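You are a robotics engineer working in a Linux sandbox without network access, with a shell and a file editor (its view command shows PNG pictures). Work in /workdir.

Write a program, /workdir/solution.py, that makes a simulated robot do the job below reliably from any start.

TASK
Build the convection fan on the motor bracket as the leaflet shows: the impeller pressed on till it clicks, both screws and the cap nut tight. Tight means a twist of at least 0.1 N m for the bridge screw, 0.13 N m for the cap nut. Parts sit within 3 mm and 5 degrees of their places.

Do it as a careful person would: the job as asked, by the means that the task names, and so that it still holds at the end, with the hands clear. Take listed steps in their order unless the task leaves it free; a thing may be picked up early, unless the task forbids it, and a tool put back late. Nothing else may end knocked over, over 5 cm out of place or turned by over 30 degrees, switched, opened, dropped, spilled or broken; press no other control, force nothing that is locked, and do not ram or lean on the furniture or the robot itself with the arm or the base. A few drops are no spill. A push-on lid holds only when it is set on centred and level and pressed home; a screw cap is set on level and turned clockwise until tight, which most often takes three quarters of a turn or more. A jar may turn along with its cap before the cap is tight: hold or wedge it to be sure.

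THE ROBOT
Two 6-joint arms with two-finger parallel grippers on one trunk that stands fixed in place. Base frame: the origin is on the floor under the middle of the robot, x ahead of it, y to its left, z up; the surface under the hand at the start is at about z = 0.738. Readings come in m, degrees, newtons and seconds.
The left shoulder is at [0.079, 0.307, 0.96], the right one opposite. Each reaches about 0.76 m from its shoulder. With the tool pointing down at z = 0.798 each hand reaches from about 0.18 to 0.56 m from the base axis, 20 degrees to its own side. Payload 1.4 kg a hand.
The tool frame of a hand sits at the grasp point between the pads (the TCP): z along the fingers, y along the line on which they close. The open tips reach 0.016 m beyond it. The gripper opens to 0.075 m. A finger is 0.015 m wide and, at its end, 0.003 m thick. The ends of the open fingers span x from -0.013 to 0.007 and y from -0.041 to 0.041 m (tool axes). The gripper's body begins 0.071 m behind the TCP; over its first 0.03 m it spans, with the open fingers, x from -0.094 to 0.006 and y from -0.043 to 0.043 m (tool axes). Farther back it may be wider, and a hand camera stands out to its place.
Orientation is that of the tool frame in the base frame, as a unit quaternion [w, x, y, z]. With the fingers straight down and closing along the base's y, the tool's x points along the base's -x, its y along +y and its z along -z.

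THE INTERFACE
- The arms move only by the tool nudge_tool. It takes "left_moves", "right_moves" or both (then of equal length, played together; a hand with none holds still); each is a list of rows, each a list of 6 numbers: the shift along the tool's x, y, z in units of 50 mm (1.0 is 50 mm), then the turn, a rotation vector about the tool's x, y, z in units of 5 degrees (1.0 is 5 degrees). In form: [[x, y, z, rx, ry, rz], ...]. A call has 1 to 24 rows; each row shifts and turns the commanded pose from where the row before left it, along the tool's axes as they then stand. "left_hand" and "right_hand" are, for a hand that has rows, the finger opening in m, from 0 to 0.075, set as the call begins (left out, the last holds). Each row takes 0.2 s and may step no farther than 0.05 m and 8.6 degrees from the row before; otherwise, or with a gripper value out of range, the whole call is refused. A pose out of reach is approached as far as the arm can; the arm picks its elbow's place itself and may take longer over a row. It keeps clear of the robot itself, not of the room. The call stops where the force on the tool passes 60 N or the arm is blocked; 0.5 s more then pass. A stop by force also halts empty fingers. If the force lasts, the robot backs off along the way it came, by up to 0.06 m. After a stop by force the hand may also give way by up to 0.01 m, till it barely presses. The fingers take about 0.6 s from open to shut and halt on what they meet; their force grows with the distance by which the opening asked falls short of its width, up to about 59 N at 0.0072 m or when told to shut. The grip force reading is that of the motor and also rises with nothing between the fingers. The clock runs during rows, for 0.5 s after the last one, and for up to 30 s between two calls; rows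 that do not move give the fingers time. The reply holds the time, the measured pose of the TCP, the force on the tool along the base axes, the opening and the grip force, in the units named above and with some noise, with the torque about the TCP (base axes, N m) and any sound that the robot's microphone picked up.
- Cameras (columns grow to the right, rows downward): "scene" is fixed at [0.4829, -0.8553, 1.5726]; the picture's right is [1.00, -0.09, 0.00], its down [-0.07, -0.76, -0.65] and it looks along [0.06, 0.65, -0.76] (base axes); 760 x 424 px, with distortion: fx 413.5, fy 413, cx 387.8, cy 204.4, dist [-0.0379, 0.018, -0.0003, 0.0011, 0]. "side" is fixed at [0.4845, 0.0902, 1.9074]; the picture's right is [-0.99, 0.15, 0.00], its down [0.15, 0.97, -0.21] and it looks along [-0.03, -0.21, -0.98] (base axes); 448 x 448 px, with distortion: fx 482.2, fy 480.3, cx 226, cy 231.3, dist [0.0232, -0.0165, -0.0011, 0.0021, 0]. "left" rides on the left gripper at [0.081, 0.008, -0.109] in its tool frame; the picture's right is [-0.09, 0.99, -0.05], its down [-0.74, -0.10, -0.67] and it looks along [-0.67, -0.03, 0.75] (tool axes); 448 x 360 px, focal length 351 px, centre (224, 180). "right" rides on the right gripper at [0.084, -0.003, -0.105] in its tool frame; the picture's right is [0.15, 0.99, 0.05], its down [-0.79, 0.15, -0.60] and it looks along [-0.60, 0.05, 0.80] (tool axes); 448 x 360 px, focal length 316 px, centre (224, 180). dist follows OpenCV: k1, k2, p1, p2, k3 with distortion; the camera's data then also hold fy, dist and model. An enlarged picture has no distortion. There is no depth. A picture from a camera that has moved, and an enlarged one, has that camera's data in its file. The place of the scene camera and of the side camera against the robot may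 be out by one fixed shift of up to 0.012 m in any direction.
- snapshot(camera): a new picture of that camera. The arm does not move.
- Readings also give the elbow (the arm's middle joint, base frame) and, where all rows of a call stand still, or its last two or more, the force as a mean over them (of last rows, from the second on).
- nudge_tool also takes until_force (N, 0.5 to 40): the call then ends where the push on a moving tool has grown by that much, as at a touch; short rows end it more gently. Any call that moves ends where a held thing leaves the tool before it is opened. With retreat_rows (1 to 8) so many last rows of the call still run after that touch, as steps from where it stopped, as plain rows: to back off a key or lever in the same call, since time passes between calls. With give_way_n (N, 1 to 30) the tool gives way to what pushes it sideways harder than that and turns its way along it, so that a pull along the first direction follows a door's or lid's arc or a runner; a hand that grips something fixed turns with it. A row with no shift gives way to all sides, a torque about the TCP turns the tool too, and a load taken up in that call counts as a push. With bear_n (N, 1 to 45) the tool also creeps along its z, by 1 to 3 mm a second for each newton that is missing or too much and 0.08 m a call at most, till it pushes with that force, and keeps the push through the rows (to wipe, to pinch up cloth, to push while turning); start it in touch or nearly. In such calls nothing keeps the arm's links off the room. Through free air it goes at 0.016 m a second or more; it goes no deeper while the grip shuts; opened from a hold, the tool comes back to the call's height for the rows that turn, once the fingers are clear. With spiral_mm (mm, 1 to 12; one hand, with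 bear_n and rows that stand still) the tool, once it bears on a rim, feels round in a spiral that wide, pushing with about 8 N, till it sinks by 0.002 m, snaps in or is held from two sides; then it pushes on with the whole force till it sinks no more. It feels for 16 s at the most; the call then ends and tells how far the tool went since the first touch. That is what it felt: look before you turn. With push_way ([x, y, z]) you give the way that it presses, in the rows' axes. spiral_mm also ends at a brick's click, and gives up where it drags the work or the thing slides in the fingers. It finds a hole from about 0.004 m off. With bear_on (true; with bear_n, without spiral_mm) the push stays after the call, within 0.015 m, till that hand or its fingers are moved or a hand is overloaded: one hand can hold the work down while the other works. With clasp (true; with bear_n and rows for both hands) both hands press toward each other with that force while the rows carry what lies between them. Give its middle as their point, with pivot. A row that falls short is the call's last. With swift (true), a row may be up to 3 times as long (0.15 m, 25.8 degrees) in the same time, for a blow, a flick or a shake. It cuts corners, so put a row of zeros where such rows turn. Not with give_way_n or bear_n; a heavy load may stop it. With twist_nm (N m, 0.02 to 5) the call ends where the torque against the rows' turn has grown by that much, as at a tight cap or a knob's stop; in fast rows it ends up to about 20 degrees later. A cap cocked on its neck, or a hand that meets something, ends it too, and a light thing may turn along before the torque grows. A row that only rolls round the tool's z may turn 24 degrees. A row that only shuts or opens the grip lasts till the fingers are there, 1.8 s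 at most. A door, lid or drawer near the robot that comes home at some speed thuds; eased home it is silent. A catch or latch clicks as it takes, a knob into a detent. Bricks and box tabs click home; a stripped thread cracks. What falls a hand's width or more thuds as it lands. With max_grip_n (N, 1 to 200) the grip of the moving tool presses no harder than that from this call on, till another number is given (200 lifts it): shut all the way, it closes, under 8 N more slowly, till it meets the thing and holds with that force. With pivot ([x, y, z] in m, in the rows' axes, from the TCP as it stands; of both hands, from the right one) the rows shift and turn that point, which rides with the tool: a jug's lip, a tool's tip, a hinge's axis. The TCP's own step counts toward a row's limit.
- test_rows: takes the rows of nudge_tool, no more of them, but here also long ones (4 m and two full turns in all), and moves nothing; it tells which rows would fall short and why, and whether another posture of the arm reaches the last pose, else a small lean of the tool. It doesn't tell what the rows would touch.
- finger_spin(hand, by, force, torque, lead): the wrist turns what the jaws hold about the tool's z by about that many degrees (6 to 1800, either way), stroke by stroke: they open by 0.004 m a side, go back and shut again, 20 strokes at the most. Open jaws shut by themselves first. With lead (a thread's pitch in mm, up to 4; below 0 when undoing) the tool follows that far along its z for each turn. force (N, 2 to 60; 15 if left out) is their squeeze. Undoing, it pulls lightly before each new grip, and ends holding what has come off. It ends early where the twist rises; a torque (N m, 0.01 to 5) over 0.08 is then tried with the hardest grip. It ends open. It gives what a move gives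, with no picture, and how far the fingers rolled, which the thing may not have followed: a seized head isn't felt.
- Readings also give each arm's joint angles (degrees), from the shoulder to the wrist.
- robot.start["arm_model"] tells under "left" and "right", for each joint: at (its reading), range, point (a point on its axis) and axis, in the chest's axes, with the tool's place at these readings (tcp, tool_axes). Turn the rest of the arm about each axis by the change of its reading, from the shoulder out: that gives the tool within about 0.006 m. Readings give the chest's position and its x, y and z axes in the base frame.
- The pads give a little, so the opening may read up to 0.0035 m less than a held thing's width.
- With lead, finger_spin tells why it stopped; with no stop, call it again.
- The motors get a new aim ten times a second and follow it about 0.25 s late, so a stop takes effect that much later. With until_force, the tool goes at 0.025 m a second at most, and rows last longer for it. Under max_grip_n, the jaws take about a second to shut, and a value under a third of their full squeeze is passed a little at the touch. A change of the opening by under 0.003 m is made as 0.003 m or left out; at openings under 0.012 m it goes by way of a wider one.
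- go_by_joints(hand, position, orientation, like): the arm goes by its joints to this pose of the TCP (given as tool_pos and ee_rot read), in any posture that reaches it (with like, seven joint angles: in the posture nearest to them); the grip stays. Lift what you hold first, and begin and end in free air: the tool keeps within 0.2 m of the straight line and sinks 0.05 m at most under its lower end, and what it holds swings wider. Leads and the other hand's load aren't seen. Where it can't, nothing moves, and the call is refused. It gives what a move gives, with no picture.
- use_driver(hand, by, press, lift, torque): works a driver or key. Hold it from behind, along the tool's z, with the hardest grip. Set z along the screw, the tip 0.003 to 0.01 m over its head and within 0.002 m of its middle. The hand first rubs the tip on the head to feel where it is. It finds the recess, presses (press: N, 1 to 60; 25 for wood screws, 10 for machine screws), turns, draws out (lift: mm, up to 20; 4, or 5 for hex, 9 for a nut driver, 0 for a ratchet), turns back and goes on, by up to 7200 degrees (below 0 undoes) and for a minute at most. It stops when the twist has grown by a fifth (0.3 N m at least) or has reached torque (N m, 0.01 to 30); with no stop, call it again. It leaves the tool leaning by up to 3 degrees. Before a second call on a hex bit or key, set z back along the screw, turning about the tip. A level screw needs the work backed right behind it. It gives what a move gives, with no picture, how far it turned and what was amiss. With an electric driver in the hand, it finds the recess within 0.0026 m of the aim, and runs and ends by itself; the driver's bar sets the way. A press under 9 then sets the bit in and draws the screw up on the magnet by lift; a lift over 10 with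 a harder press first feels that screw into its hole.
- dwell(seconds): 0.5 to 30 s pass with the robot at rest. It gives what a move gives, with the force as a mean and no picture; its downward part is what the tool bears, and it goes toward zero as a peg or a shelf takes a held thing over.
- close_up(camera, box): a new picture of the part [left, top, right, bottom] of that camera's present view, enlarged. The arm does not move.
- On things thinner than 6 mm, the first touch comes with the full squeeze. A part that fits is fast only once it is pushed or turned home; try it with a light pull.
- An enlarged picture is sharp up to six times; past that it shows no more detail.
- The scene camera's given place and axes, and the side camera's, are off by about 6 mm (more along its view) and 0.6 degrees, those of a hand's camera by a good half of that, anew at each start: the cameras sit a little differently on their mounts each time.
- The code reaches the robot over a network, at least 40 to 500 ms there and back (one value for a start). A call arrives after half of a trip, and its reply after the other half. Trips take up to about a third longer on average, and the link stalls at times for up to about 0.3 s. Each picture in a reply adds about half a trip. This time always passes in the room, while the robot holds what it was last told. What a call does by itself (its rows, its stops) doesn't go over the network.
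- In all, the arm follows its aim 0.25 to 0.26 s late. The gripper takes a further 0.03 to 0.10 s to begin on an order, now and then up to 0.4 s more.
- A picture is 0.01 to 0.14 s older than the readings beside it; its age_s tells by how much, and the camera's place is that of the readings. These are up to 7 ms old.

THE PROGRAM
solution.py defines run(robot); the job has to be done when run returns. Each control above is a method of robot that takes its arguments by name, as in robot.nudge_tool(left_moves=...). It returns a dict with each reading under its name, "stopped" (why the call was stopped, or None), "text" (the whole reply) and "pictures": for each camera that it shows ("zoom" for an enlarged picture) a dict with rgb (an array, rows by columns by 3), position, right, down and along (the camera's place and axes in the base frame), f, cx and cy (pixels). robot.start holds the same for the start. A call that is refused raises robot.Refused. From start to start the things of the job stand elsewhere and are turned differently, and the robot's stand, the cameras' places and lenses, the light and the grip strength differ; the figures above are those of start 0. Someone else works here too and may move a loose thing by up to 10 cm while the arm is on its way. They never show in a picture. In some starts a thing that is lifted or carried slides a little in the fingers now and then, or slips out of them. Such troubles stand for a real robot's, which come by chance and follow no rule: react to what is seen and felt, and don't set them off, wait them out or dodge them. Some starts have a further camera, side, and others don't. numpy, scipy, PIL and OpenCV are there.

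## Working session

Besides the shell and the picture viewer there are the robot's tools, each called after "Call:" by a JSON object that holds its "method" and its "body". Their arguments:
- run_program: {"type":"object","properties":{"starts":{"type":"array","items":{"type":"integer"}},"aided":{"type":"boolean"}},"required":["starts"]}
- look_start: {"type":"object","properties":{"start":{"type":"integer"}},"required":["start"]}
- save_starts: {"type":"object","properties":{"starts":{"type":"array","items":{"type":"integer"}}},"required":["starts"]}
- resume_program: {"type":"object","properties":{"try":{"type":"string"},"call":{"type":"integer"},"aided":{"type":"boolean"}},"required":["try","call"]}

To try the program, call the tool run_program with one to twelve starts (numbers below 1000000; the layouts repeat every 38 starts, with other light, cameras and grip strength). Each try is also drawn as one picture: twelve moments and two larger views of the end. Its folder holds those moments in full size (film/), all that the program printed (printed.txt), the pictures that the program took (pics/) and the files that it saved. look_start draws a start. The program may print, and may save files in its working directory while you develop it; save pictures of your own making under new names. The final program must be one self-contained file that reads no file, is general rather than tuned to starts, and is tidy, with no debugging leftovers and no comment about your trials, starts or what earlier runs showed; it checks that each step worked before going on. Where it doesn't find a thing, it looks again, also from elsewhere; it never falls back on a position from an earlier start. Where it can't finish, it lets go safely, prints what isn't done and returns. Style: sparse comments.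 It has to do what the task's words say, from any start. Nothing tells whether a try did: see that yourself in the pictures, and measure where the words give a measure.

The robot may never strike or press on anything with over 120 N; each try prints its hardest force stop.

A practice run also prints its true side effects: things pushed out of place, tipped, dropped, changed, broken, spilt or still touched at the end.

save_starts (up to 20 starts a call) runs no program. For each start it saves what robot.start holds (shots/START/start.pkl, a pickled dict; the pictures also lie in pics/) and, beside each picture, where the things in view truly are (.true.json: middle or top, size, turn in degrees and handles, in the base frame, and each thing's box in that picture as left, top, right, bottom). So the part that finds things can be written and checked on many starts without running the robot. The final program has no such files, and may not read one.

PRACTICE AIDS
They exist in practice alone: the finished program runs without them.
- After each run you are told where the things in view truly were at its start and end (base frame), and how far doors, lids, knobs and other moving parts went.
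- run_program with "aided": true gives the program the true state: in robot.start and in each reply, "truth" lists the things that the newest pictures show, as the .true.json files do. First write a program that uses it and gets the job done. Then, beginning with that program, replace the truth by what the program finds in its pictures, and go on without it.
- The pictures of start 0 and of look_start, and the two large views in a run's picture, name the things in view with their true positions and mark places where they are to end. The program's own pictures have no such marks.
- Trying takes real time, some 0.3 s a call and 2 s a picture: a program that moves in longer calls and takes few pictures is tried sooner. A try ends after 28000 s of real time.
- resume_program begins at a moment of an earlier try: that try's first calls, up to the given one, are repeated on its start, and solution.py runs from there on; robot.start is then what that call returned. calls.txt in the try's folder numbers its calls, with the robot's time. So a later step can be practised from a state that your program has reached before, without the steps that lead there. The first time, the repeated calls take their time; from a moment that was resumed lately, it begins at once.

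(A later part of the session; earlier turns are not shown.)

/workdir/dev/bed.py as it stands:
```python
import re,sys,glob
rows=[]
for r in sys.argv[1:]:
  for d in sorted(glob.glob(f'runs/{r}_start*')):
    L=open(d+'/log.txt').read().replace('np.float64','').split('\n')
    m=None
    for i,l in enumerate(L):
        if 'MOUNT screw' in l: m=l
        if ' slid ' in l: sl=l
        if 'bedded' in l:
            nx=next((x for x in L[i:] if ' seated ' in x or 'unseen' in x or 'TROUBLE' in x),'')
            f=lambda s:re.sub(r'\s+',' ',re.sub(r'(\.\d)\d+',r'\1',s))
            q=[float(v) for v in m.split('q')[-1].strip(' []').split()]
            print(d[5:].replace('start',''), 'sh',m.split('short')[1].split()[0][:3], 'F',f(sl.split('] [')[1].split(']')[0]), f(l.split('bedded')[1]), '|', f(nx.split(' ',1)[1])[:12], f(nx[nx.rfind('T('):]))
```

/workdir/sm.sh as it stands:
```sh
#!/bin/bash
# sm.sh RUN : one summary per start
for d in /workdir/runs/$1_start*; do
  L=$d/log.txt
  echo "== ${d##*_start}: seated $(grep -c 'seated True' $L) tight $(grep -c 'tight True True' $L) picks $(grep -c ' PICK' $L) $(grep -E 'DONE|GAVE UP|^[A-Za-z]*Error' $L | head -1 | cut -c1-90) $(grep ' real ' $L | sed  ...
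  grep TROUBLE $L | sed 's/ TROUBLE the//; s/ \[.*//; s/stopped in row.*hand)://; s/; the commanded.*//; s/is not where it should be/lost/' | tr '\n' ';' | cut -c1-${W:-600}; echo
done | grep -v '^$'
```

```bash
cd /workdir; ./sm.sh 049 | tail -60; python3 dev/bed.py 049 | tail -40
```

```text
== 65: seated 15 tight 3 picks 22 #1496 DONE #1498 real 6104 cpu 174 MB 242
#489 bridge cannot be made out between the fingers;#493 bridge lost;#1089 impeller does not go on;#1145 impeller does not go on;#1224 washer lost;#1236 washer lost;
== 67: seated 15 tight 3 picks 25 #1714 DONE #1717 real 5532 cpu 322 MB 280
#443 short spacer lost;#827 screw is not tight yet;#1010 fingers find nothing to turn;#1185 nut lost;#1409 nut lost;#1415 nut cannot be taken where it lies;#1421 nut cannot be taken where it lies;#1425 nut has moved;#1428 nut cannot be taken where it lies;#1433 nut cannot be taken where it lies;#1436 nut cannot be taken where it lies;#1439 nut cannot be taken where it lies;#1442 nut cannot be taken where it lies;#1455 right arm was stopped:  the force on the tool passed its limit at 60 N (the readings are from after the stop);#1460 nut has moved;#1472 nut has slid in the fingers;#1704 nut is n
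== 68: seated 15 tight 3 picks 19 #1422 DONE #1425 real 5050 cpu 165 MB 273
#426 short spacer has slid in the fingers;
== 76: seated 15 tight 3 picks 20 #1128 DONE #1131 real 4597 cpu 129 MB 267
#388 bridge lost;#929 washer has moved;
== 77: seated 15 tight 3 picks 18 #1325 DONE #1328 real 4793 cpu 164 MB 270
#654 fingers find nothing to turn;#920 screw is not tight yet;
== 78: seated 15 tight 3 picks 18 #1289 DONE #1292 real 4935 cpu 126 MB 221
== 79: seated 15 tight 3 picks 22 #1298 DONE #1301 real 5536 cpu 191 MB 270
#127 long spacer lost;#734 screw is not home;#739 screw cannot be taken where it lies;#778 screw is not home;#795 screw lost;
== 80: seated 15 tight 3 picks 21 #1286 DONE #1289 real 4922 cpu 153 MB 270
#302 stator does not go on;#424 right arm was stopped:  the held thing left the tool;#444 bridge has slid in the fingers;#774 screw is not home;#1065 impeller has slid in the fingers;#1088 washer has moved;
== 81: seated 9 tight 1 picks 20 #883 GAVE UP the screw cannot be taken where it lies Traceback (most recent call last): #885 real 2803 cpu 261 MB 262
#400 bush lost;#512 screw is not home;#525 grip on the screw missed;#532 screw cannot be made out between the fingers;#537 screw has moved;#540 screw has moved;#593 screw is not home;#597 screw has moved;#809 screw is not tight yet;#843 grip on the screw missed;#848 screw lost;#855 screw cannot be taken where it lies;#859 screw cannot be taken where it lies;#862 screw cannot be taken where it lies;#865 screw cannot be taken where it lies;#869 screw cannot be taken where it lies;#873 screw cannot be taken where it lies;#877 screw cannot be taken where it lies;#880 screw cannot be taken where it
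== 82: seated 15 tight 3 picks 28 #1329 DONE #1332 real 5208 cpu 154 MB 244
#164 long spacer has moved;#170 long spacer cannot be made out between the fingers;#173 long spacer lost;#362 short spacer has moved;#402 short spacer has moved;#405 short spacer has moved;#722 screw lost;#1004 collar has moved;#1089 grip on the washer missed;#1095 washer lost;
== 83: seated 15 tight 3 picks 19 #1412 DONE #1415 real 5148 cpu 142 MB 247
#817 screw is not tight yet;
== 84: seated 15 tight 3 picks 22 #1508 DONE #1511 real 5152 cpu 170 MB 275
#206 long spacer lost;#308 short spacer has slid in the fingers;#655 screw is not tight yet;#1095 screw is not tight yet;#1177 fingers find nothing to turn;
049_65 sh 0.0 F 1.6, 0.6, 3.5  [-0.2 -0.8 1.7] T(-26,-0,60 y98 t3) | seated True  T(-26,-1,57 y98 t0)
049_65 sh 0.0 F -1.6, 2.2, 0.9  [-1.1 -1.1 3.0] T(27,-0,62 y-30 t2) | seated True  T(26,0,57 y-92 t0)
049_67 sh 0.0 F -1.9, -0.9, 4.5  [-0.6 1.7 1.1] T(-27,2,60 y13 t2) | seated True  T(-25,1,57 y3 t0)
049_67 sh 0.0 F -1.3, -2.7, 4.0  [0. 0.2 3.4] T(25,-1,61 y72 t1) | seated True  T(25,0,57 y142 t0)
049_68 sh 0.0 F -1.3, 1.2, 4.0  [ 0.0 -0.4 0.3] T(-27,-0,58 y-100 t1) | seated True  T(-27,-0,57 y-100 t0)
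049_68 sh 0.0 F -0.7, -0.7, 2.7  [0.2 0.2 0.8 ] T(27,0,57 y33 t1) | seated True  T(26,-1,57 y33 t0)
049_76 sh 0.0 F -1.0, -3.7, 5.4  [ 0.1 -0.1 4.0] T(-27,0,64 y-108 t1) | seated True  T(-26,-0,56 y-107 t0)
049_76 sh 0.0 F 0.9, -0.5, 2.0  [-1.0 0.6 0.7] T(27,-0,59 y73 t1) | seated True  T(26,0,56 y60 t0)
049_77 sh 0.0 F -1.1, -2.5, 4.7  [-0.0 -0.0 2.9] T(-26,-0,61 y68 t0) | seated True  T(-26,-0,57 y68 t0)
049_77 sh 0.0 F -0.4, 1.2, 1.5  [ 0.9 -0.1 -1.0] T(26,0,57 y-85 t0) | seated True  T(26,0,57 y-85 t0)
049_78 sh 0.0 F 2.7, 0.7, 7.5  [-0.6 0.2 3. ] T(-26,1,64 y-166 t2) | seated True  T(-26,1,57 y-165 t0)
049_78 sh 0.0 F -0.6, -0.8, 3.1  [-0.1 -0.7 0.9] T(26,-2,62 y-60 t2) | seated True  T(26,-1,57 y-60 t0)
049_79 sh 3.0 F 0.4, -0.6, 1.6  [0.2 0.2 3.3] T(-25,-0,61 y47 t1) | seated True  T(-26,0,57 y61 t0)
049_79 sh 0.0 F -0.6, -0.4, 3.5  [-0.2 -0.3 1.9] T(26,-1,59 y91 t0) | seated False T(26,1,57 y112 t18)
049_79 sh 0.0 F -1.9, -0.6, 2.8  [ 0.4 0. -0.0] T(26,-2,59 y156 t17) | seated False T(24,-2,57 y149 t20)
049_79 sh 0.0 F 0.1, 0.0, 2.1  [ 0.0 -0.4 0.6] T(26,1,58 y-90 t0) | seated True  T(26,1,57 y-91 t0)
049_80 sh 0.0 F -1.4, 1.3, 7.1  [ 0.0 0.0 -0.8] T(-26,-0,57 y-48 t0) | seated True  T(-26,-0,57 y-48 t0)
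049_80 sh 0.0 F -4.5, -3.4, 7.4  [0.6 0.9 3.6] T(28,-1,63 y27 t1) | seated False T(27,-2,58 y26 t21)
049_80 sh 0.0 F 1.7, -1.6, 8.3  [-3.5 -1.9 1.4] T(28,-1,59 y27 t21) | seated True  T(28,-1,58 y27 t24)
049_81 sh 0.0 F 2.6, 1.6, 4.1  [0.0 0.2 3.0] T(-26,2,60 y96 t1) | seated False T(-26,-2,57 y58 t25)
049_81 sh 0.0 F 2.6, 2.0, 9.7  [0.7 0.9 0.4 ] T(-28,-1,59 y117 t39) | seated False T(-26,0,57 y118 t27)
049_81 sh 0.0 F -0.2, 1.0, 2.9  [ 0.2 2.0 -1.1] T(-26,-0,57 y162 t0) | seated True  T(-26,-0,57 y162 t0)
049_82 sh 3.0 F -0.4, -0.2, 1.0  [0.0 0.1 3.6 ] T(-26,-1,62 y19 t0) | seated True  T(-25,0,57 y18 t0)
049_82 sh 0.0 F 0.5, -1.2, 3.3  [-0.2 -0.3 1.4] T(26,1,60 y49 t2) | seated True  T(27,0,57 y46 t0)
049_83 sh 0.0 F -1.2, 2.7, 2.3  [-0.0 0.0 3.1] T(-26,-1,62 y28 t1) | seated True  T(-26,-1,56 y40 t0)
049_83 sh 0.0 F -1.7, 1.6, 2.4  [1.4 0.2 0.4] T(25,-0,58 y-43 t1) | seated True  T(26,1,56 y-44 t0)
049_84 sh 0.0 F 3.2, 1.4, 5.6  [-2.2 0.6 -1.2] T(-26,-0,58 y-141 t2) | seated True  T(-26,-0,57 y-140 t0)
049_84 sh 0.0 F 1.1, -1.7, 3.4  [1.1 1.2 0.3] T(26,-0,58 y61 t0) | seated True  T(26,-0,57 y61 t0)
```

```bash
cd /workdir; wc -l src/*.py; cat src/j_skills.py
```

```text
   146 src/a_geom.py
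   124 src/b_shapes.py
    68 src/c_parts.py
   197 src/d_vision.py
   104 src/e_belief.py
   273 src/f_arm.py
   172 src/g_world.py
   129 src/h_space.py
   228 src/i_plan.py
   712 src/j_skills.py
   318 src/k_find.py
   259 src/l_job.py
  2730 total

# ---------------------------------------------------------------- handling

# For threaded parts: their height when tight, and the height of the fingertips that turn them.
THREADS = {'screw': (51.8 * MM, 64.6 * MM), 'nut': (116 * MM, 119 * MM)}
TURN = 2 * np.pi
SHUT, ROLLS = 3 * MM, np.array([-90, 0, 90]) * DEG


class Lost(Trouble):
    """A thing is not where it was thought to be."""

    def __init__(self, thing):
        super().__init__(f'the {thing.kind} is not where it should be')
        self.thing = thing


class Seat:
    """Where a part belongs on the bracket, and the rim of the other part at which it is threaded on."""

    def __init__(self, kind, x, z, guide, rim, top):
        self.kind, self.guide, self.done = kind, guide, False
        self.place, self.rim, self.top = np.array([x, 0, z]) * MM, np.array([x, 0, rim]) * MM, top * MM
        self.clear()

    def clear(self):
        self.part, self.tries, self.rounds, self.turned, self.felt = None, 0, 0, 0.0, False

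    def target(self, site):
        turns = {'stator': TURNS[:1], 'bridge': TURNS[::12]}.get(self.kind, TURNS)
        return Target([site @ yawed(turn, self.place) for turn in turns], self.top + 0.015 - self.place[2],
                      {'screw': 60, 'rotor': 32, 'nut': 12, 'impeller': 10}.get(self.kind, 25) * DEG,
                      {'screw': 3, 'nut': 0, 'impeller': 0, 'bridge': 0}.get(self.kind, 12) * MM)


def leaflet():
    on_shaft = ('rotor', 118.7, 126.7)
    return [*(Seat('long spacer', x, 7, 'bracket', 58, 58) for x in (-26, 26)),
            Seat('rotor', 0, 8, 'bracket', 18, 50), Seat('stator', 0, 23, 'bracket', 58, 126.7),
            *(Seat('short spacer', x, 43, 'bracket', 58, 58) for x in (-26, 26)),
            Seat('bush', 0, 43, *on_shaft), Seat('bridge', 0, 55, *on_shaft),
            *(Seat('screw', x, 57.5, 'bridge', 9, 64) for x in (-26, 26)),
            Seat('disc', 0, 73, *on_shaft), Seat('collar', 0, 85, *on_shaft), Seat('impeller', 0, 97, *on_shaft),
            Seat('washer', 0, 112, *on_shaft), Seat('nut', 0, 121, *on_shaft)]


def poke(arm, point, askew, tilt, roll):
    """The tool's pose with its shut fingertips resting on a point."""
    T = pose(point, hand_axes(bearing(point - arm.base) + askew, tilt) @ rot(UP * roll)) @ pose(-TIP)
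    return pose(UP * (point[2] - tips(T, SHUT))) @ T


class Hands(Bench):
    """Takes things, carries them and sets them down."""

    def travel(self, arm, T, opening=None):
        if not arm.partner.busy:
            self.park(arm.partner)
        arm.parked = False
        self.move(arm, T, opening)

    def move(self, arm, T, opening=None):
        """Goes to T by a free way. The fingers are set at once, or on arrival if they have no room here."""
        space, goal = Space(self, arm), np.clip(arm.joints(T), LOWEST + DEG, HIGHEST - DEG)
        if opening and min(space.hand_room(arm.pose(), width) for width in np.linspace(arm.width, opening, 7)) > 8 * MM:
            arm.follow(space.route(goal, max(arm.width, opening)), opening)
        else:
            arm.follow(space.route(goal, arm.width))
            if opening:
                arm.grip(opening)

    def park(self, arm):
        if not arm.parked:
            self.move(arm, pose(arm.base + [0.2, -0.22 * arm.mirror, 0.04], hand_axes(-0.8 * arm.mirror, 10 * DEG)))
            arm.parked = True

    def withdraw(self, arm, least=0.03, margin=0.0):
        """Rises straight up until nothing stands between the fingers or in the held part, nor within a margin of them."""
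        low = arm.held.points() if arm.held else apply(arm.pose(), [TIP])
        points = Space(self, arm).points
        near = cKDTree(low[:, :2]).query(points[:, :2])[0] < (5 * MM if arm.held else arm.width / 2) + margin
        height = max(least, points[near, 2].max(initial=0) + 0.015 - low[:, 2].min())
        goal = arm.pose()[2, 3] + min(height, 0.13)
        for tolerance in (MM, 7 * MM, 7 * MM):
            if goal - arm.pose()[2, 3] > tolerance:
                arm.rise(goal - arm.pose()[2, 3], (5 if arm.held else 8) * MM)
        arm.busy = False

    def look(self, arm, thing, doubt=None, turn=0, least=0.0):
        """Measures a thing, and its neighbours, with the arm's camera."""
        margin = 0 if doubt is None else 2.4 * doubt[0, 0] ** 0.5
        view = self.zoom(arm.side, thing.place(thing.middle), thing.size + 0.008 + margin)
        lying = thing.pose()[2, 2] < 0.5
        usual = {'screw': 0.33 - 0.09 * (lying and thing.parent is not self.top), 'nut': 0.45 - 0.13 * lying}
        found = self.measure(view, thing, doubt, max(least, usual.get(thing.kind, 0.45)), turn)
        if found:
            self.measure_others(view, thing.place(), thing.size + 0.02, thing)
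        return found

    def peer(self, point):
        """Brings a free hand's camera close over a point, from a side that it has not looked from yet. Gives that arm."""
        options, arms = [], [arm for arm in self.arms if not (arm.held or arm.partner.held or arm.busy)]
        for arm, tilt, roll, lean, distance in itertools.product(
                arms, (-0.3, 0, 0.25, 0.5, 0.75), (-1.6, -0.8, 0, 0.8, 1.6), (-0.45, 0, 0.45), (0.13, 0.2)):
            axes = hand_axes(bearing(point - arm.base), tilt, lean) @ rot(UP * roll)
            T = pose(point, axes) @ pose([0.4 * (distance - 0.05), 0, -distance])
            eye = apply(T, arm.mount[:3, 3])
            cost = (0.3 * awkwardness(arm.joints(T)) + 2 * angle_between(eye - point, UP) ** 2 + 5 * distance + 0.5 * arm.parked
                    + sum(3 * np.exp(-(norm(eye - other) / 0.08) ** 2) for other in self.eyes[-4:]))
            options.append((cost, arm, T, eye))
        spaces = {arm: Space(self, arm) for arm in arms}
        free = (option for option in sorted(options, key=lambda option: option[0])
                if option[0] < np.inf and spaces[option[1]].room(option[1].joints(option[2]), 0.075) > 0.02)
        for _, arm, T, eye in itertools.islice(free, 4):
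            self.eyes.append(eye)
            with suppress(Blocked):
                self.travel(arm, T, 0.075)
                return arm
        return None

    def vantages(self, arm, point):
        """Arms to look at a point with: the given one where it stands, then from two more places."""
        return filter(None, itertools.chain([arm], map(self.peer, [point] * 2)))

    def examine(self, arm, thing, shift=6):
        """Makes sure of a loose thing that may have shifted by some millimetres."""
        doubt = thing.doubt(deviations(shift, 0, 0, 6), pivot=thing.middle)
        if not any(self.look(eye, thing, doubt, np.pi) for eye in self.vantages(arm, thing.place(thing.middle))):
            raise Lost(thing)

    def measure_others(self, view, point, radius, done, guide=None, arm=None):
        """Measures what stands round a point, and gives what was seen. A guide is sought farther afield."""
        near = [thing for thing in self.things if thing is not done and norm(thing.points() - point, axis=1).min() < radius]
        return [thing for thing in sorted(near, key=lambda thing: -thing.size) if self.measure(
            view, thing, thing.doubt(deviations(0.8, 0.3, 0.2, 1.5)) if thing is guide else None, 0.5, astray=arm)]

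    def pick(self, hold):
        arm, thing = hold.arm, hold.thing

        def aim(distance):
            return pose(hold.back * distance) @ thing.pose() @ hold.grip
        say('PICK', thing.kind, thing.place() / MM, arm.side, 'tilt', hold.tilt / DEG, 'room', hold.room / MM, 'cost', hold.cost, hold.style, 'q', arm.joints(hold.tool) / DEG)
        space, wide = Space(self, arm), min(hold.width + 0.026, 0.075)
        distance = max((0.045, 0.065, 0.09, 0.12), key=lambda d: (
            slack(arm.joints(aim(d))) > 0, min(space.hand_room(aim(d), wide), 0.012) + 6 * MM * hold.in_sight(d)))
        faint = len(self.failed) > 2
        hidden = faint or not hold.in_sight(distance)
        if hidden:
            self.examine(None, thing)
        self.travel(arm, aim(distance), wide)
        seen = self.look(arm, thing, thing.doubt(deviations(6, 0, 0, 6), pivot=thing.middle), np.pi)
        if not (seen or hidden):
            self.failed.append(hold.tool)
            raise Lost(thing)
        planned, hold = hold, Hold(Space(self, arm, [thing]), thing, thing.pose(), hold.style, bearing(aim(0)[:3, 1]), hold.tilt)
        if hold.check() > planned.cost + 1.5 or norm(untwist(inv(planned.tool) @ hold.tool) / deviations(12, 12, 12, 12)) > 1:
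            raise Trouble(f'the {thing.kind} has moved')
        if space.hand_room(aim(distance), hold.opening) > 6 * MM:
            distance = min(distance, np.ptp(thing.points()[:, 2]) + 6 * MM)
        self.failed.append(hold.tool)
        arm.relax()
        arm.go(aim(distance), opening=hold.opening)
        seen = self.look(arm, thing, thing.doubt(deviations(1.5 if seen else 3, 0.5, 0, 1)))
        if hold.in_sight(distance) and not (seen or faint):
            raise Trouble(f'the {thing.kind} cannot be made out between the fingers')
        if hold.room < 5 * MM:
            arm.trim(PAD, apply(aim(distance), PAD), max(0.25 * hold.room, 0.5 * MM), tries=4)
        start = arm.pose()
        arm.follow(arm.line(start, pose(apply(aim(0), PAD) - apply(start, PAD)) @ start, 4 * MM))
        arm.trim(PAD, apply(aim(0), PAD), 1.2 * MM, tries=3)
        say('pick miss', (arm.pose() - aim(0))[:3] @ [*PAD, 1] / MM)
        arm.grip(0, 4)
        say('width', arm.width / MM, arm.reply[arm.side + '_grasp_force'], tr(thing.kind))
        if not -4 * MM < arm.width - hold.width < 3 * MM:
            arm.grip(hold.opening)
            raise Trouble(f'the grip on the {thing.kind} missed')
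        self.failed.clear()
        self.attach(hold)
        self.withdraw(arm)

    def attach(self, hold):
        """The jaws have centred and squared the thing."""
        arm, thing = hold.arm, hold.thing
        T = inv(arm.pose()) @ thing.pose()
        spot, across = apply(T, hold.spot), np.array([0, 1.0, 0])
        axis, axes = hold.style.axis, T[:3, :3] @ rot(UP * hold.style.turn)
        width = across - axes[:, 2] * axes[1, 2] if axis is None else axes[:, axis] * np.sign(axes[1, axis])
        squared = np.eye(3) if hold.blind else swing(width, across)
        thing.fix(arm, arm.pose() @ pose(spot * [1, 0, 1], squared) @ pose(-spot) @ T)
        thing.loosen(thing.doubt(np.array([1 * MM, 0.4 * MM, 0.8 * MM, 0.5 * DEG, DEG, 0.5 * DEG]), arm.pose()[:3, :3], hold.spot))
        arm.held, arm.hold = thing, hold
        arm.drag.carry(thing.weight)

    def check_held(self, arm, view):
        thing, errors = arm.held, np.array([3 * MM, 0.2 * MM, 3 * MM, 0.3 * DEG, 6 * DEG, 0.3 * DEG])
        before, slip = thing.local(), thing.doubt(errors, arm.pose()[:3, :3], arm.hold.spot)
        if thing.kind in (*SPINNING, 'bracket'):
            slip += thing.doubt(deviations(0, 0, 0, 4), pivot=arm.hold.spot)
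        thing.loosen(slip / 2500)
        least, turn = 0.33 if thing.kind in (*THREADS, 'bracket') else 0.4, np.pi * (thing.kind in ('impeller', 'nut'))
        if not arm.holding() or not any(self.measure(view, thing, slip * k, least, turn) for k in (1, 6)):
            raise Lost(thing)
        if angle_between(before[:3, 2], thing.local()[:3, 2]) > 6 * DEG or norm((before - thing.local())[:3, 3]) > 6 * MM:
            raise Trouble(f'the {thing.kind} has slid in the fingers')

    def release(self, arm):
        thing = arm.held
        thing.weight = max(arm.drag.x[arm.drag.weight][0], 0)
        arm.drag.carry(0)
        arm.send(arm.rows_to(arm.command(arm.q, push=1)) + [STILL])
        space, floor = Space(self, arm), tips(arm.pose(), arm.width) + 2 * MM
        thing.fix(self.top, thing.pose())
        arm.held, wide = None, min(arm.hold.width + 0.022, 0.075)
        arm.grip(arm.hold.width + RELEASE)
        if thing.kind != 'bracket' and min(space.hand_room(arm.pose(), wide - less, floor) for less in (0, 8 * MM)) > 5 * MM:
            arm.grip(wide, 0)
        self.withdraw(arm)

    def set_down(self, arm, T):
        thing = arm.held

        def over(height):
            return pose(UP * height) @ T @ inv(thing.local())
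        say('SET DOWN', thing.kind, T[:3, 3] / MM, T[2, 2], 'q', arm.joints(over(0)) / DEG)
        self.travel(arm, over(0.025))
        if not arm.hold.blind:
            self.check_held(arm, self.zoom(arm.side, thing.place(thing.middle), thing.size + 0.012))
        arm.relax()
        gap = max(0, self.level() - tips(over(0), arm.width))
        arm.go(over(gap + 6 * MM), 5 * MM)
        for depth in (2 * MM, 5 * MM, 8 * MM):
            arm.go(over(gap - depth), 2 * MM, free=False)
            say('lower', (thing.place() - T[:3, 3]) / MM, arm.reply[arm.side + '_contact_force'], tr(thing.kind))
            if thing.place()[2] - T[2, 3] > gap - depth + 2 * MM:
                break
        self.release(arm)
        thing.fix(self.top, pose((thing.place() - T[:3, 3]) * [1, 1, 0]) @ T)
        thing.loosen(thing.doubt(deviations(2, 0.1, 0.1, 3), pivot=thing.middle))
        self.examine(arm, thing)

    def draw(self, thing, brush):
        """Slides a part that no hand can take toward a handier place, with fingertips behind it. Tells if it could.

        The map errs on the safe side, so the fingers may brush what it shows within some distance of the part."""
        spaces, points = {arm: Space(self, arm, [thing]) for arm in self.arms}, thing.points()
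        others = cKDTree(Space(self, self.arms[0], [thing] + [rest for rest in self.things if (
            rest.kind, thing.kind) == ('rest', 'washer')]).points[:, :2])
        offsets = points - thing.place(thing.middle)
        rise = offsets[norm(offsets[:, :2], axis=1) < 0.012, 2].max()
        for space in spaces.values():
            space.points = space.points[cKDTree(points[:, :2]).query(space.points[:, :2])[0] > brush]

        def at(arm, slant, contact, shift=0.0):
            return pose(shift + np.zeros(3)) @ poke(arm, thing.place(thing.middle) + UP * rise + contact, *slant)

        def room(shift):
            return min(others.query((points + shift)[:, :2])[0].min(), self.inland(thing.place(thing.middle) + shift))

        def stroke(way, tilt, aside):
            gap, depth = (3 + 7 * np.tan(abs(tilt))) * MM, min(8 * MM, np.ptp(points[:, 2]) - 2 * MM)
            return np.cross(UP, way) * aside - way * ((-offsets @ way).max() + gap) - UP * depth, way * (0.035 + gap)

        def cost(way):
            arm, slant, contact, shift = way
            return (40 * abs(norm((thing.place() + shift - arm.base)[:2]) - 0.38) + 30 * max(0.04 - room(shift), 0)
                    + slant[1] ** 2 + 600 * abs(np.cross(contact, shift)[2]) / norm(shift)
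< truncated lines 280-463 >
...f.fixed) or arm.hold.tries > 1):
            raise Trouble('the fan is not in sight')
        arm.relax()
        if thing.kind == 'screw':
            self.touch(arm, guide, seat.rim * [1.27, 1, 1], over)
        for attempt in range(7):
            way = arm.downward(thing.local()[:3, 3])[1]
            arm.follow(arm.line(over(rim(), -depth()), over(rim() - way * 4 * MM, 0), 4 * MM))
            if attempt % 2 == 0:
                self.inspect(arm, guide, rim(), self.fixed if attempt == 2 else ())
            offset = rot(UP * (2.4 * attempt + arm.hold.tries))[0] * 0.5 * MM * np.sqrt(attempt * arm.hold.tries)
            self.centre(arm, rim() + offset, over, 0.3 * MM if seat.guide == 'bracket' else 0.5 * MM)
            if all(self.peck(arm, rim(), deep * MM) for deep in ([4.5] if thing.kind in THREADS else [4.5, 8])):
                return
        raise Trouble(f'the {thing.kind} does not go on')

    def peck(self, arm, rim, deep):
        """Lowers the held part past a rim, and shakes it as long as that helps. Tells whether it went half way."""
        thing = arm.held

        def depth():
            return (rim - thing.place())[2]
        if depth() < deep / 2:
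            down = arm.downward(thing.local()[:3, 3])[0] * (deep - depth())
            arm.follow([arm.q + down * share for share in (0.25, 0.5, 0.75, 1)], free=False)
            say('peck', thing.kind, (thing.place() - rim) / MM, arm.reply[arm.side + '_contact_force'], rel(thing))
        before = -np.inf
        while before + 0.3 * MM < depth() < deep / 2:
            if norm((thing.place() - rim)[:2]) > 4.5 * MM:
                raise Trouble(f'the {thing.kind} is pushed aside')
            before = depth()
            self.wiggle(arm, arm.pose(), 5 * MM)
            say('wiggled', (thing.place() - rim) / MM, rel(thing))
        return depth() >= deep / 2

    def slide(self, arm, seat, over, short):
        """Lowers a threaded part to its seat, or `short` of it, and works it past snags. Gives the height left."""
        thing, snags = arm.held, 0
        near = (2 if thing.kind in (*KEYED, *THREADS, 'rotor') else 5) * MM

        def home():
            return self.mounted['bracket'].place(seat.place)

        def height():
            return (thing.place() - home())[2]
        while snags < 5 and (height() > short + 1.2 * MM or thing.kind == 'nut'):
            wanted = max(height() - (0.016 if height() + seat.place[2] > 0.09 else 0.01), short or -3 * MM)
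            arm.follow(arm.line(over(home(), height()), over(home(), wanted), 4 * MM), free=False)
            stuck = height()
            if stuck > max(wanted + 3 * MM, near):
                say('stuck', wanted / MM, (thing.place() - home()) / MM, arm.reply[arm.side + '_contact_force'], rel(thing))
                arm.follow([arm.joints(over(home(), stuck + 1.5 * MM))], free=False)
                if thing.kind == 'bridge' and stuck < 6 * MM:
                    self.inspect(arm, None, home())
                    self.centre(arm, home() + UP * stuck, over, 0.8 * MM)
                self.wiggle(arm, over(home(), stuck), 9 * MM)
                snags += 1
            elif wanted <= short:
                break
        say('slid', short / MM, (thing.place() - home()) / MM, arm.reply[arm.side + '_contact_force'], rel(thing))
        return height()

    def bed(self, arm, home, over):
        """Brings a screw that is not quite down over the middle of its post; off it, it would topple."""
        thing = arm.held
        arm.trim(thing.local()[:3, 3], home, 0.6 * MM, tries=3)
        miss = thing.place() - home
        if miss[2] > 1.2 * MM and norm(miss[:2]) > 1.1 * MM:
            say('rebed', miss / MM, arm.reply[arm.side + '_contact_force'], rel(thing))
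            free = home + UP * min(miss[2] + 1.5 * MM, 4 * MM)
            arm.go(over(free, 0), free=False)
            self.inspect(arm, None, home)
            arm.trim(thing.local()[:3, 3], free, 0.4 * MM, tries=5)

    def press(self, arm, seat, over):
        """Pushes the held part on, harder and harder, till it clicks."""
        home, arm.heard = self.mounted['bracket'].place(seat.place), ''
        for push in range(8, 63, 6):
            arm.send(arm.rows_to(arm.command(arm.joints(over(home, (arm.held.place() - home)[2])), push=push)) + [STILL])
            say('press', push, (arm.held.place() - home) / MM, arm.reply[arm.side + '_contact_force'], rel(arm.held))
            if 'click' in arm.heard or 'snap' in arm.heard:
                return True
        return False

    def mount(self, arm, seat, goal, short):
        thing, bracket, screw = arm.held, self.mounted['bracket'], seat.kind == 'screw'
        goal = inv(bracket.pose()) @ goal

        def over(point, height):
            return pose(point + UP * height, (bracket.pose() @ goal)[:3, :3]) @ inv(thing.local())
        say('MOUNT', thing.kind, arm.side, 'short', short / MM, 'q', arm.joints(over(bracket.place(seat.place), 0)) / DEG)
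        self.thread(arm, seat, over)
        left = self.slide(arm, seat, over, short)
        if left > min(short + 2.5 * MM, 4.5 * MM) if thing.kind in THREADS else left > seat.top - seat.place[2] - 4 * MM:
            raise Trouble(f'the {thing.kind} does not go in far enough')
        if screw:
            self.bed(arm, bracket.place(seat.place + UP * min(short, left)), over)
            say('bedded', (thing.place() - bracket.place(seat.place)) / MM, rel(thing))
        clicked = thing.kind != 'impeller' or self.press(arm, seat, over)
        self.release(arm)
        self.assume(thing, seat.place, 0 if thing.kind in KEYED else yaw_of(goal), 2)
        if seat.guide == 'rotor' or thing.kind == 'stator':
            self.mounted['rotor'].loosen(self.mounted['rotor'].doubt(deviations(0.05, 0, 0.5, 0)))
        seen = self.seated(arm, thing, seat.place[2] + (3 * MM if clicked else MM), 3 if screw else 10)
        say('seated', seen, thing.local()[:3, 3] / MM, thing.local()[:2, 2] / DEG, rel(thing))
        if not seen:
            raise Trouble(f'the {thing.kind} is not home')
        self.assume(thing, seat.place, 0 if thing.kind in KEYED else yaw_of(thing.local()), 0.7)
        self.mounted[thing.kind], seat.part = thing, thing

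    def assume(self, thing, place, yaw, height_error):
        bracket = self.mounted['bracket']
        thing.fix(bracket, bracket.pose() @ yawed(yaw, place))
        across, tilt = (0.2, 1.5) if thing.kind == 'rotor' else (0.5, 0.5)
        thing.loosen(thing.doubt(deviations(across, height_error, tilt, 0.7)))

    def seated(self, arm, thing, limit, height_error):
        """Whether a part on the fan is seen to be upright and no higher than the limit."""
        doubt = thing.doubt(deviations(0.3, height_error, 1, 6 if thing.kind == 'nut' else 2))
        screw, seen = thing.kind == 'screw', 0
        for eye in self.vantages(arm, thing.place(thing.middle)):
            self.review(eye.side)
            if self.look(eye, thing, doubt, np.pi * (screw or thing.kind in SPINNING), 0.5 * screw) or (
                    screw and self.look(eye, thing, doubt)):
                if thing.local()[2, 3] < limit and thing.local()[2, 2] > 0.97:
                    return True
                seen += 1
                if seen > 1:
                    break
        if not seen:
            say('unseen', rel(thing))
            raise Lost(thing)
        return False

    def review(self, camera, shift=3):
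        """Measures the whole fan anew, in case it has shifted on the bench by some millimetres."""
        bracket = self.mounted['bracket']
        view = self.zoom(camera, bracket.place(UP * 0.04), 0.074 + 2 * shift * MM)
        seen = self.measure(view, bracket, bracket.doubt(deviations(shift, 0, 0, 3)), 0.5, 2 * (shift - 3) * DEG)
        for impeller in [thing for thing in self.things if thing.kind == 'impeller' and thing.parent is bracket and not seen]:
            bracket.loosen(bracket.doubt(deviations(shift / 2, 0, 0, 1)))  # the impeller hides the rest
            seen = self.measure(view, impeller, impeller.doubt(deviations(0.3, 0.5, 0.3, 4)), 0.5, np.pi)
        self.measure_others(view, bracket.place(), 0.13, bracket)
        return seen

    def sector(self, arm, thing, tool, width):
        """The longest run of clockwise turns about a part through which the hand can take this pose."""
        space, axis = Space(self, arm, [thing]), thing.place()

        def free(turn):
            T = yawed(turn, axis) @ pose(-axis) @ tool
            q = arm.joints(T)
            return slack(q) > 2 * DEG and min(space.hand_room(T, width, apply(T, TIP)[2] + 4 * MM), space.link_room(q)) > 3 * MM
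        turns = arm.joints(tool)[5] - np.arange(-112, 113, 8) * DEG
        return max((list(run) for good, run in itertools.groupby(turns, free) if good), key=len, default=[])

    def tighten(self, seat, helper):
        """Turns a screw or the nut until it is felt to be tight and is not seen to stand proud."""
        if seat.felt and (not self.proud(None, seat) or seat.rounds > 2):
            return
        arm = self.spin(seat, helper)
        if self.proud(arm, seat) is not False or not seat.felt and seat.rounds < 2:
            raise Trouble(f'the {seat.kind} is not tight yet')
        if not seat.felt:
            print(f'The {seat.kind} is down, but the fingers slip on it before the full twist is felt.')
        if arm.partner.busy:
            self.park(arm)
            self.withdraw(arm.partner, 0.05)

    def proud(self, arm, seat):
        """Whether a threaded part stands higher than a tight one; None if it cannot be made out."""
        tight = THREADS[seat.kind][0]
        self.assume(seat.part, [seat.place[0], 0, tight], 0, 1.5)
        self.mounted['bridge'].loosen(self.mounted['bridge'].doubt(deviations(0.5, 0.3, 0.3, 1)))
        with suppress(Lost):
            down = self.seated(arm, seat.part, tight + 2.5 * MM, 4)
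            say('tight', down, seat.felt, seat.part.local()[:3, 3] / MM, rel(seat.part))
            return not down
        return None

    def spin(self, seat, helper):
        """Turns a threaded part, while the other hand holds against it. Gives the arm that did it."""
        thing, bracket, (tight, level) = seat.part, self.mounted['bracket'], THREADS[seat.kind]
        opening, spot = (GRIPS[thing.kind][0].width + 9) * MM, np.array([seat.place[0], 0, level])

        def at(turn, lift=0.0):
            return plumb(bracket.place(spot + UP * lift), turn)
        seat.tries += 1
        if seat.kind == 'nut':
            self.wedge(helper)
        turns, arm = max(((self.sector(arm, thing, at(0), opening), arm) for arm in self.arms if not arm.busy),
                         key=lambda pair: len(pair[0]) - 4 * (pair[1] is helper))
        if seat.kind == 'screw' and turns and seat.tries < 4:
            with suppress(Blocked):
                self.steady(arm.partner, [arm.surface(arm.joints(at(turn))) for turn in np.linspace(turns[0], turns[-1], 4)])
                turns = self.sector(arm, thing, at(0), opening)
        if len(turns) < 4:
            raise Trouble(f'there is no room to turn the {thing.kind}')
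        spare = min(2 * (seat.tries - seat.rounds - (len(turns) < 20)), len(turns) // 4)
        turns, middle = turns[spare:len(turns) - spare], turns[len(turns) // 2]
        say('TIGHTEN', arm.side, turns[0] / DEG, turns[-1] / DEG)
        self.travel(arm, at(middle, 0.027), opening)
        if seat.turned:
            self.assume(thing, [seat.place[0], 0, np.interp(seat.turned, (0, 5 * TURN), (seat.place[2], tight))], 0, 1.5)
        self.review(arm.side)
        if not self.look(arm, thing, thing.doubt(deviations(0.3, 3, 1, 5)), np.pi) and seat.tries > 1 and not seat.felt:
            self.seated(None, thing, np.inf, 3)
            self.travel(arm, at(middle, 0.027), opening)
        arm.go(at(middle), 4 * MM)
        spinner = Spinner(arm, seat, bracket.place(spot), turns, opening)
        (spinner.drive_nut if seat.kind == 'nut' else spinner.drive_screw)()
        seat.rounds += 1
        arm.grip(opening, 1)
        arm.rise(0.027, 5 * MM)
        return arm

    def steady(self, arm, swept):
        """Holds the bracket down by its plate, clear of the points that the other arm will sweep."""
        bracket, spaces = self.mounted['bracket'], {0: Space(self, arm, extra=swept), 0.04: Space(self, arm)}

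        def at(spot, askew, tilt, roll, lift=0.0):
            return poke(arm, bracket.place([*spot, 7 * MM + lift]), askew, tilt, roll)

        def cost(way):
            return (way[2] - 40 * DEG) ** 2 + sum(spaces[h].cost(at(*way, h), self.level() + 9 * MM, 0.022) for h in spaces)
        spots = itertools.product(np.linspace(-0.067, 0.067, 4), (-0.044, 0.044))
        way = min(itertools.product(spots, np.linspace(-0.8, 0.8, 5), np.arange(30, 61, 10) * DEG, ROLLS), key=cost)
        say('STEADY', arm.side, way[0], np.array(way[1:]) / DEG, cost(way), arm.joints(at(*way)) / DEG)
        if cost(way) == np.inf:
            raise Blocked('the plate is out of reach')
        self.travel(arm, at(*way, 0.04), SHUT)
        self.review(arm.side)
        arm.relax()
        arm.go(at(*way), 5 * MM, free=False)
        arm.send([row for push in (2, 4, 6, 8) for row in arm.rows_to(arm.command(arm.joints(at(*way)), push=push))])
        say('steady', apply(inv(bracket.pose()) @ arm.pose(), TIP) / MM, arm.reply[arm.side + '_contact_force'], tr('bracket'))
        arm.busy = True

    def wedge(self, arm):
        """Puts shut fingertips between two vanes of the impeller, so that the rotor cannot turn along."""
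        impeller = self.mounted['impeller']
        space, toward = Space(self, arm, (impeller,)), bearing(arm.base - impeller.place())

        def at(gap, tilt, roll, lift=0.0):
            gap += wrap(yaw_of(impeller.pose()) + np.pi / 8 - gap, np.pi / 4)
            axes = hand_axes(np.pi + (gap + toward) / 2, tilt) @ rot(UP * roll)
            return pose(impeller.place() + rot(UP * gap) @ [0.049, 0, 0.01 + lift], axes) @ pose(-TIP)

        def cost(way):
            return 2 * (way[0] - toward) ** 2 + 9 * (way[1] - 65 * DEG) ** 2 + (way[2] > 0) + sum(
                awkwardness(q) + tightness(space.room(q, 0), 0.02) for q in (arm.joints(at(*way, h)) for h in (0, 0.05)))
        first = toward + wrap(yaw_of(impeller.pose()) + np.pi / 8 - toward, np.pi / 4)
        way = min(itertools.product(first + np.arange(-1, 2) * np.pi / 4, np.array([48, 55, 65, 75]) * DEG,
                                    np.array([-90, 90]) * DEG), key=cost)
        say('WEDGE', np.array(way) / DEG, toward / DEG, cost(way))
        self.travel(arm, at(*way, 0.05), SHUT)
        arm.relax()
        for lift in (0.022, 0):
            if not any(self.look(arm, impeller, impeller.doubt(deviations(off, off, 0.3, 4)), np.pi) for off in (0.5, 3)):
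                raise Trouble('the impeller cannot be made out')
            arm.go(at(*way, lift), 5 * MM)
        arm.busy = True
```

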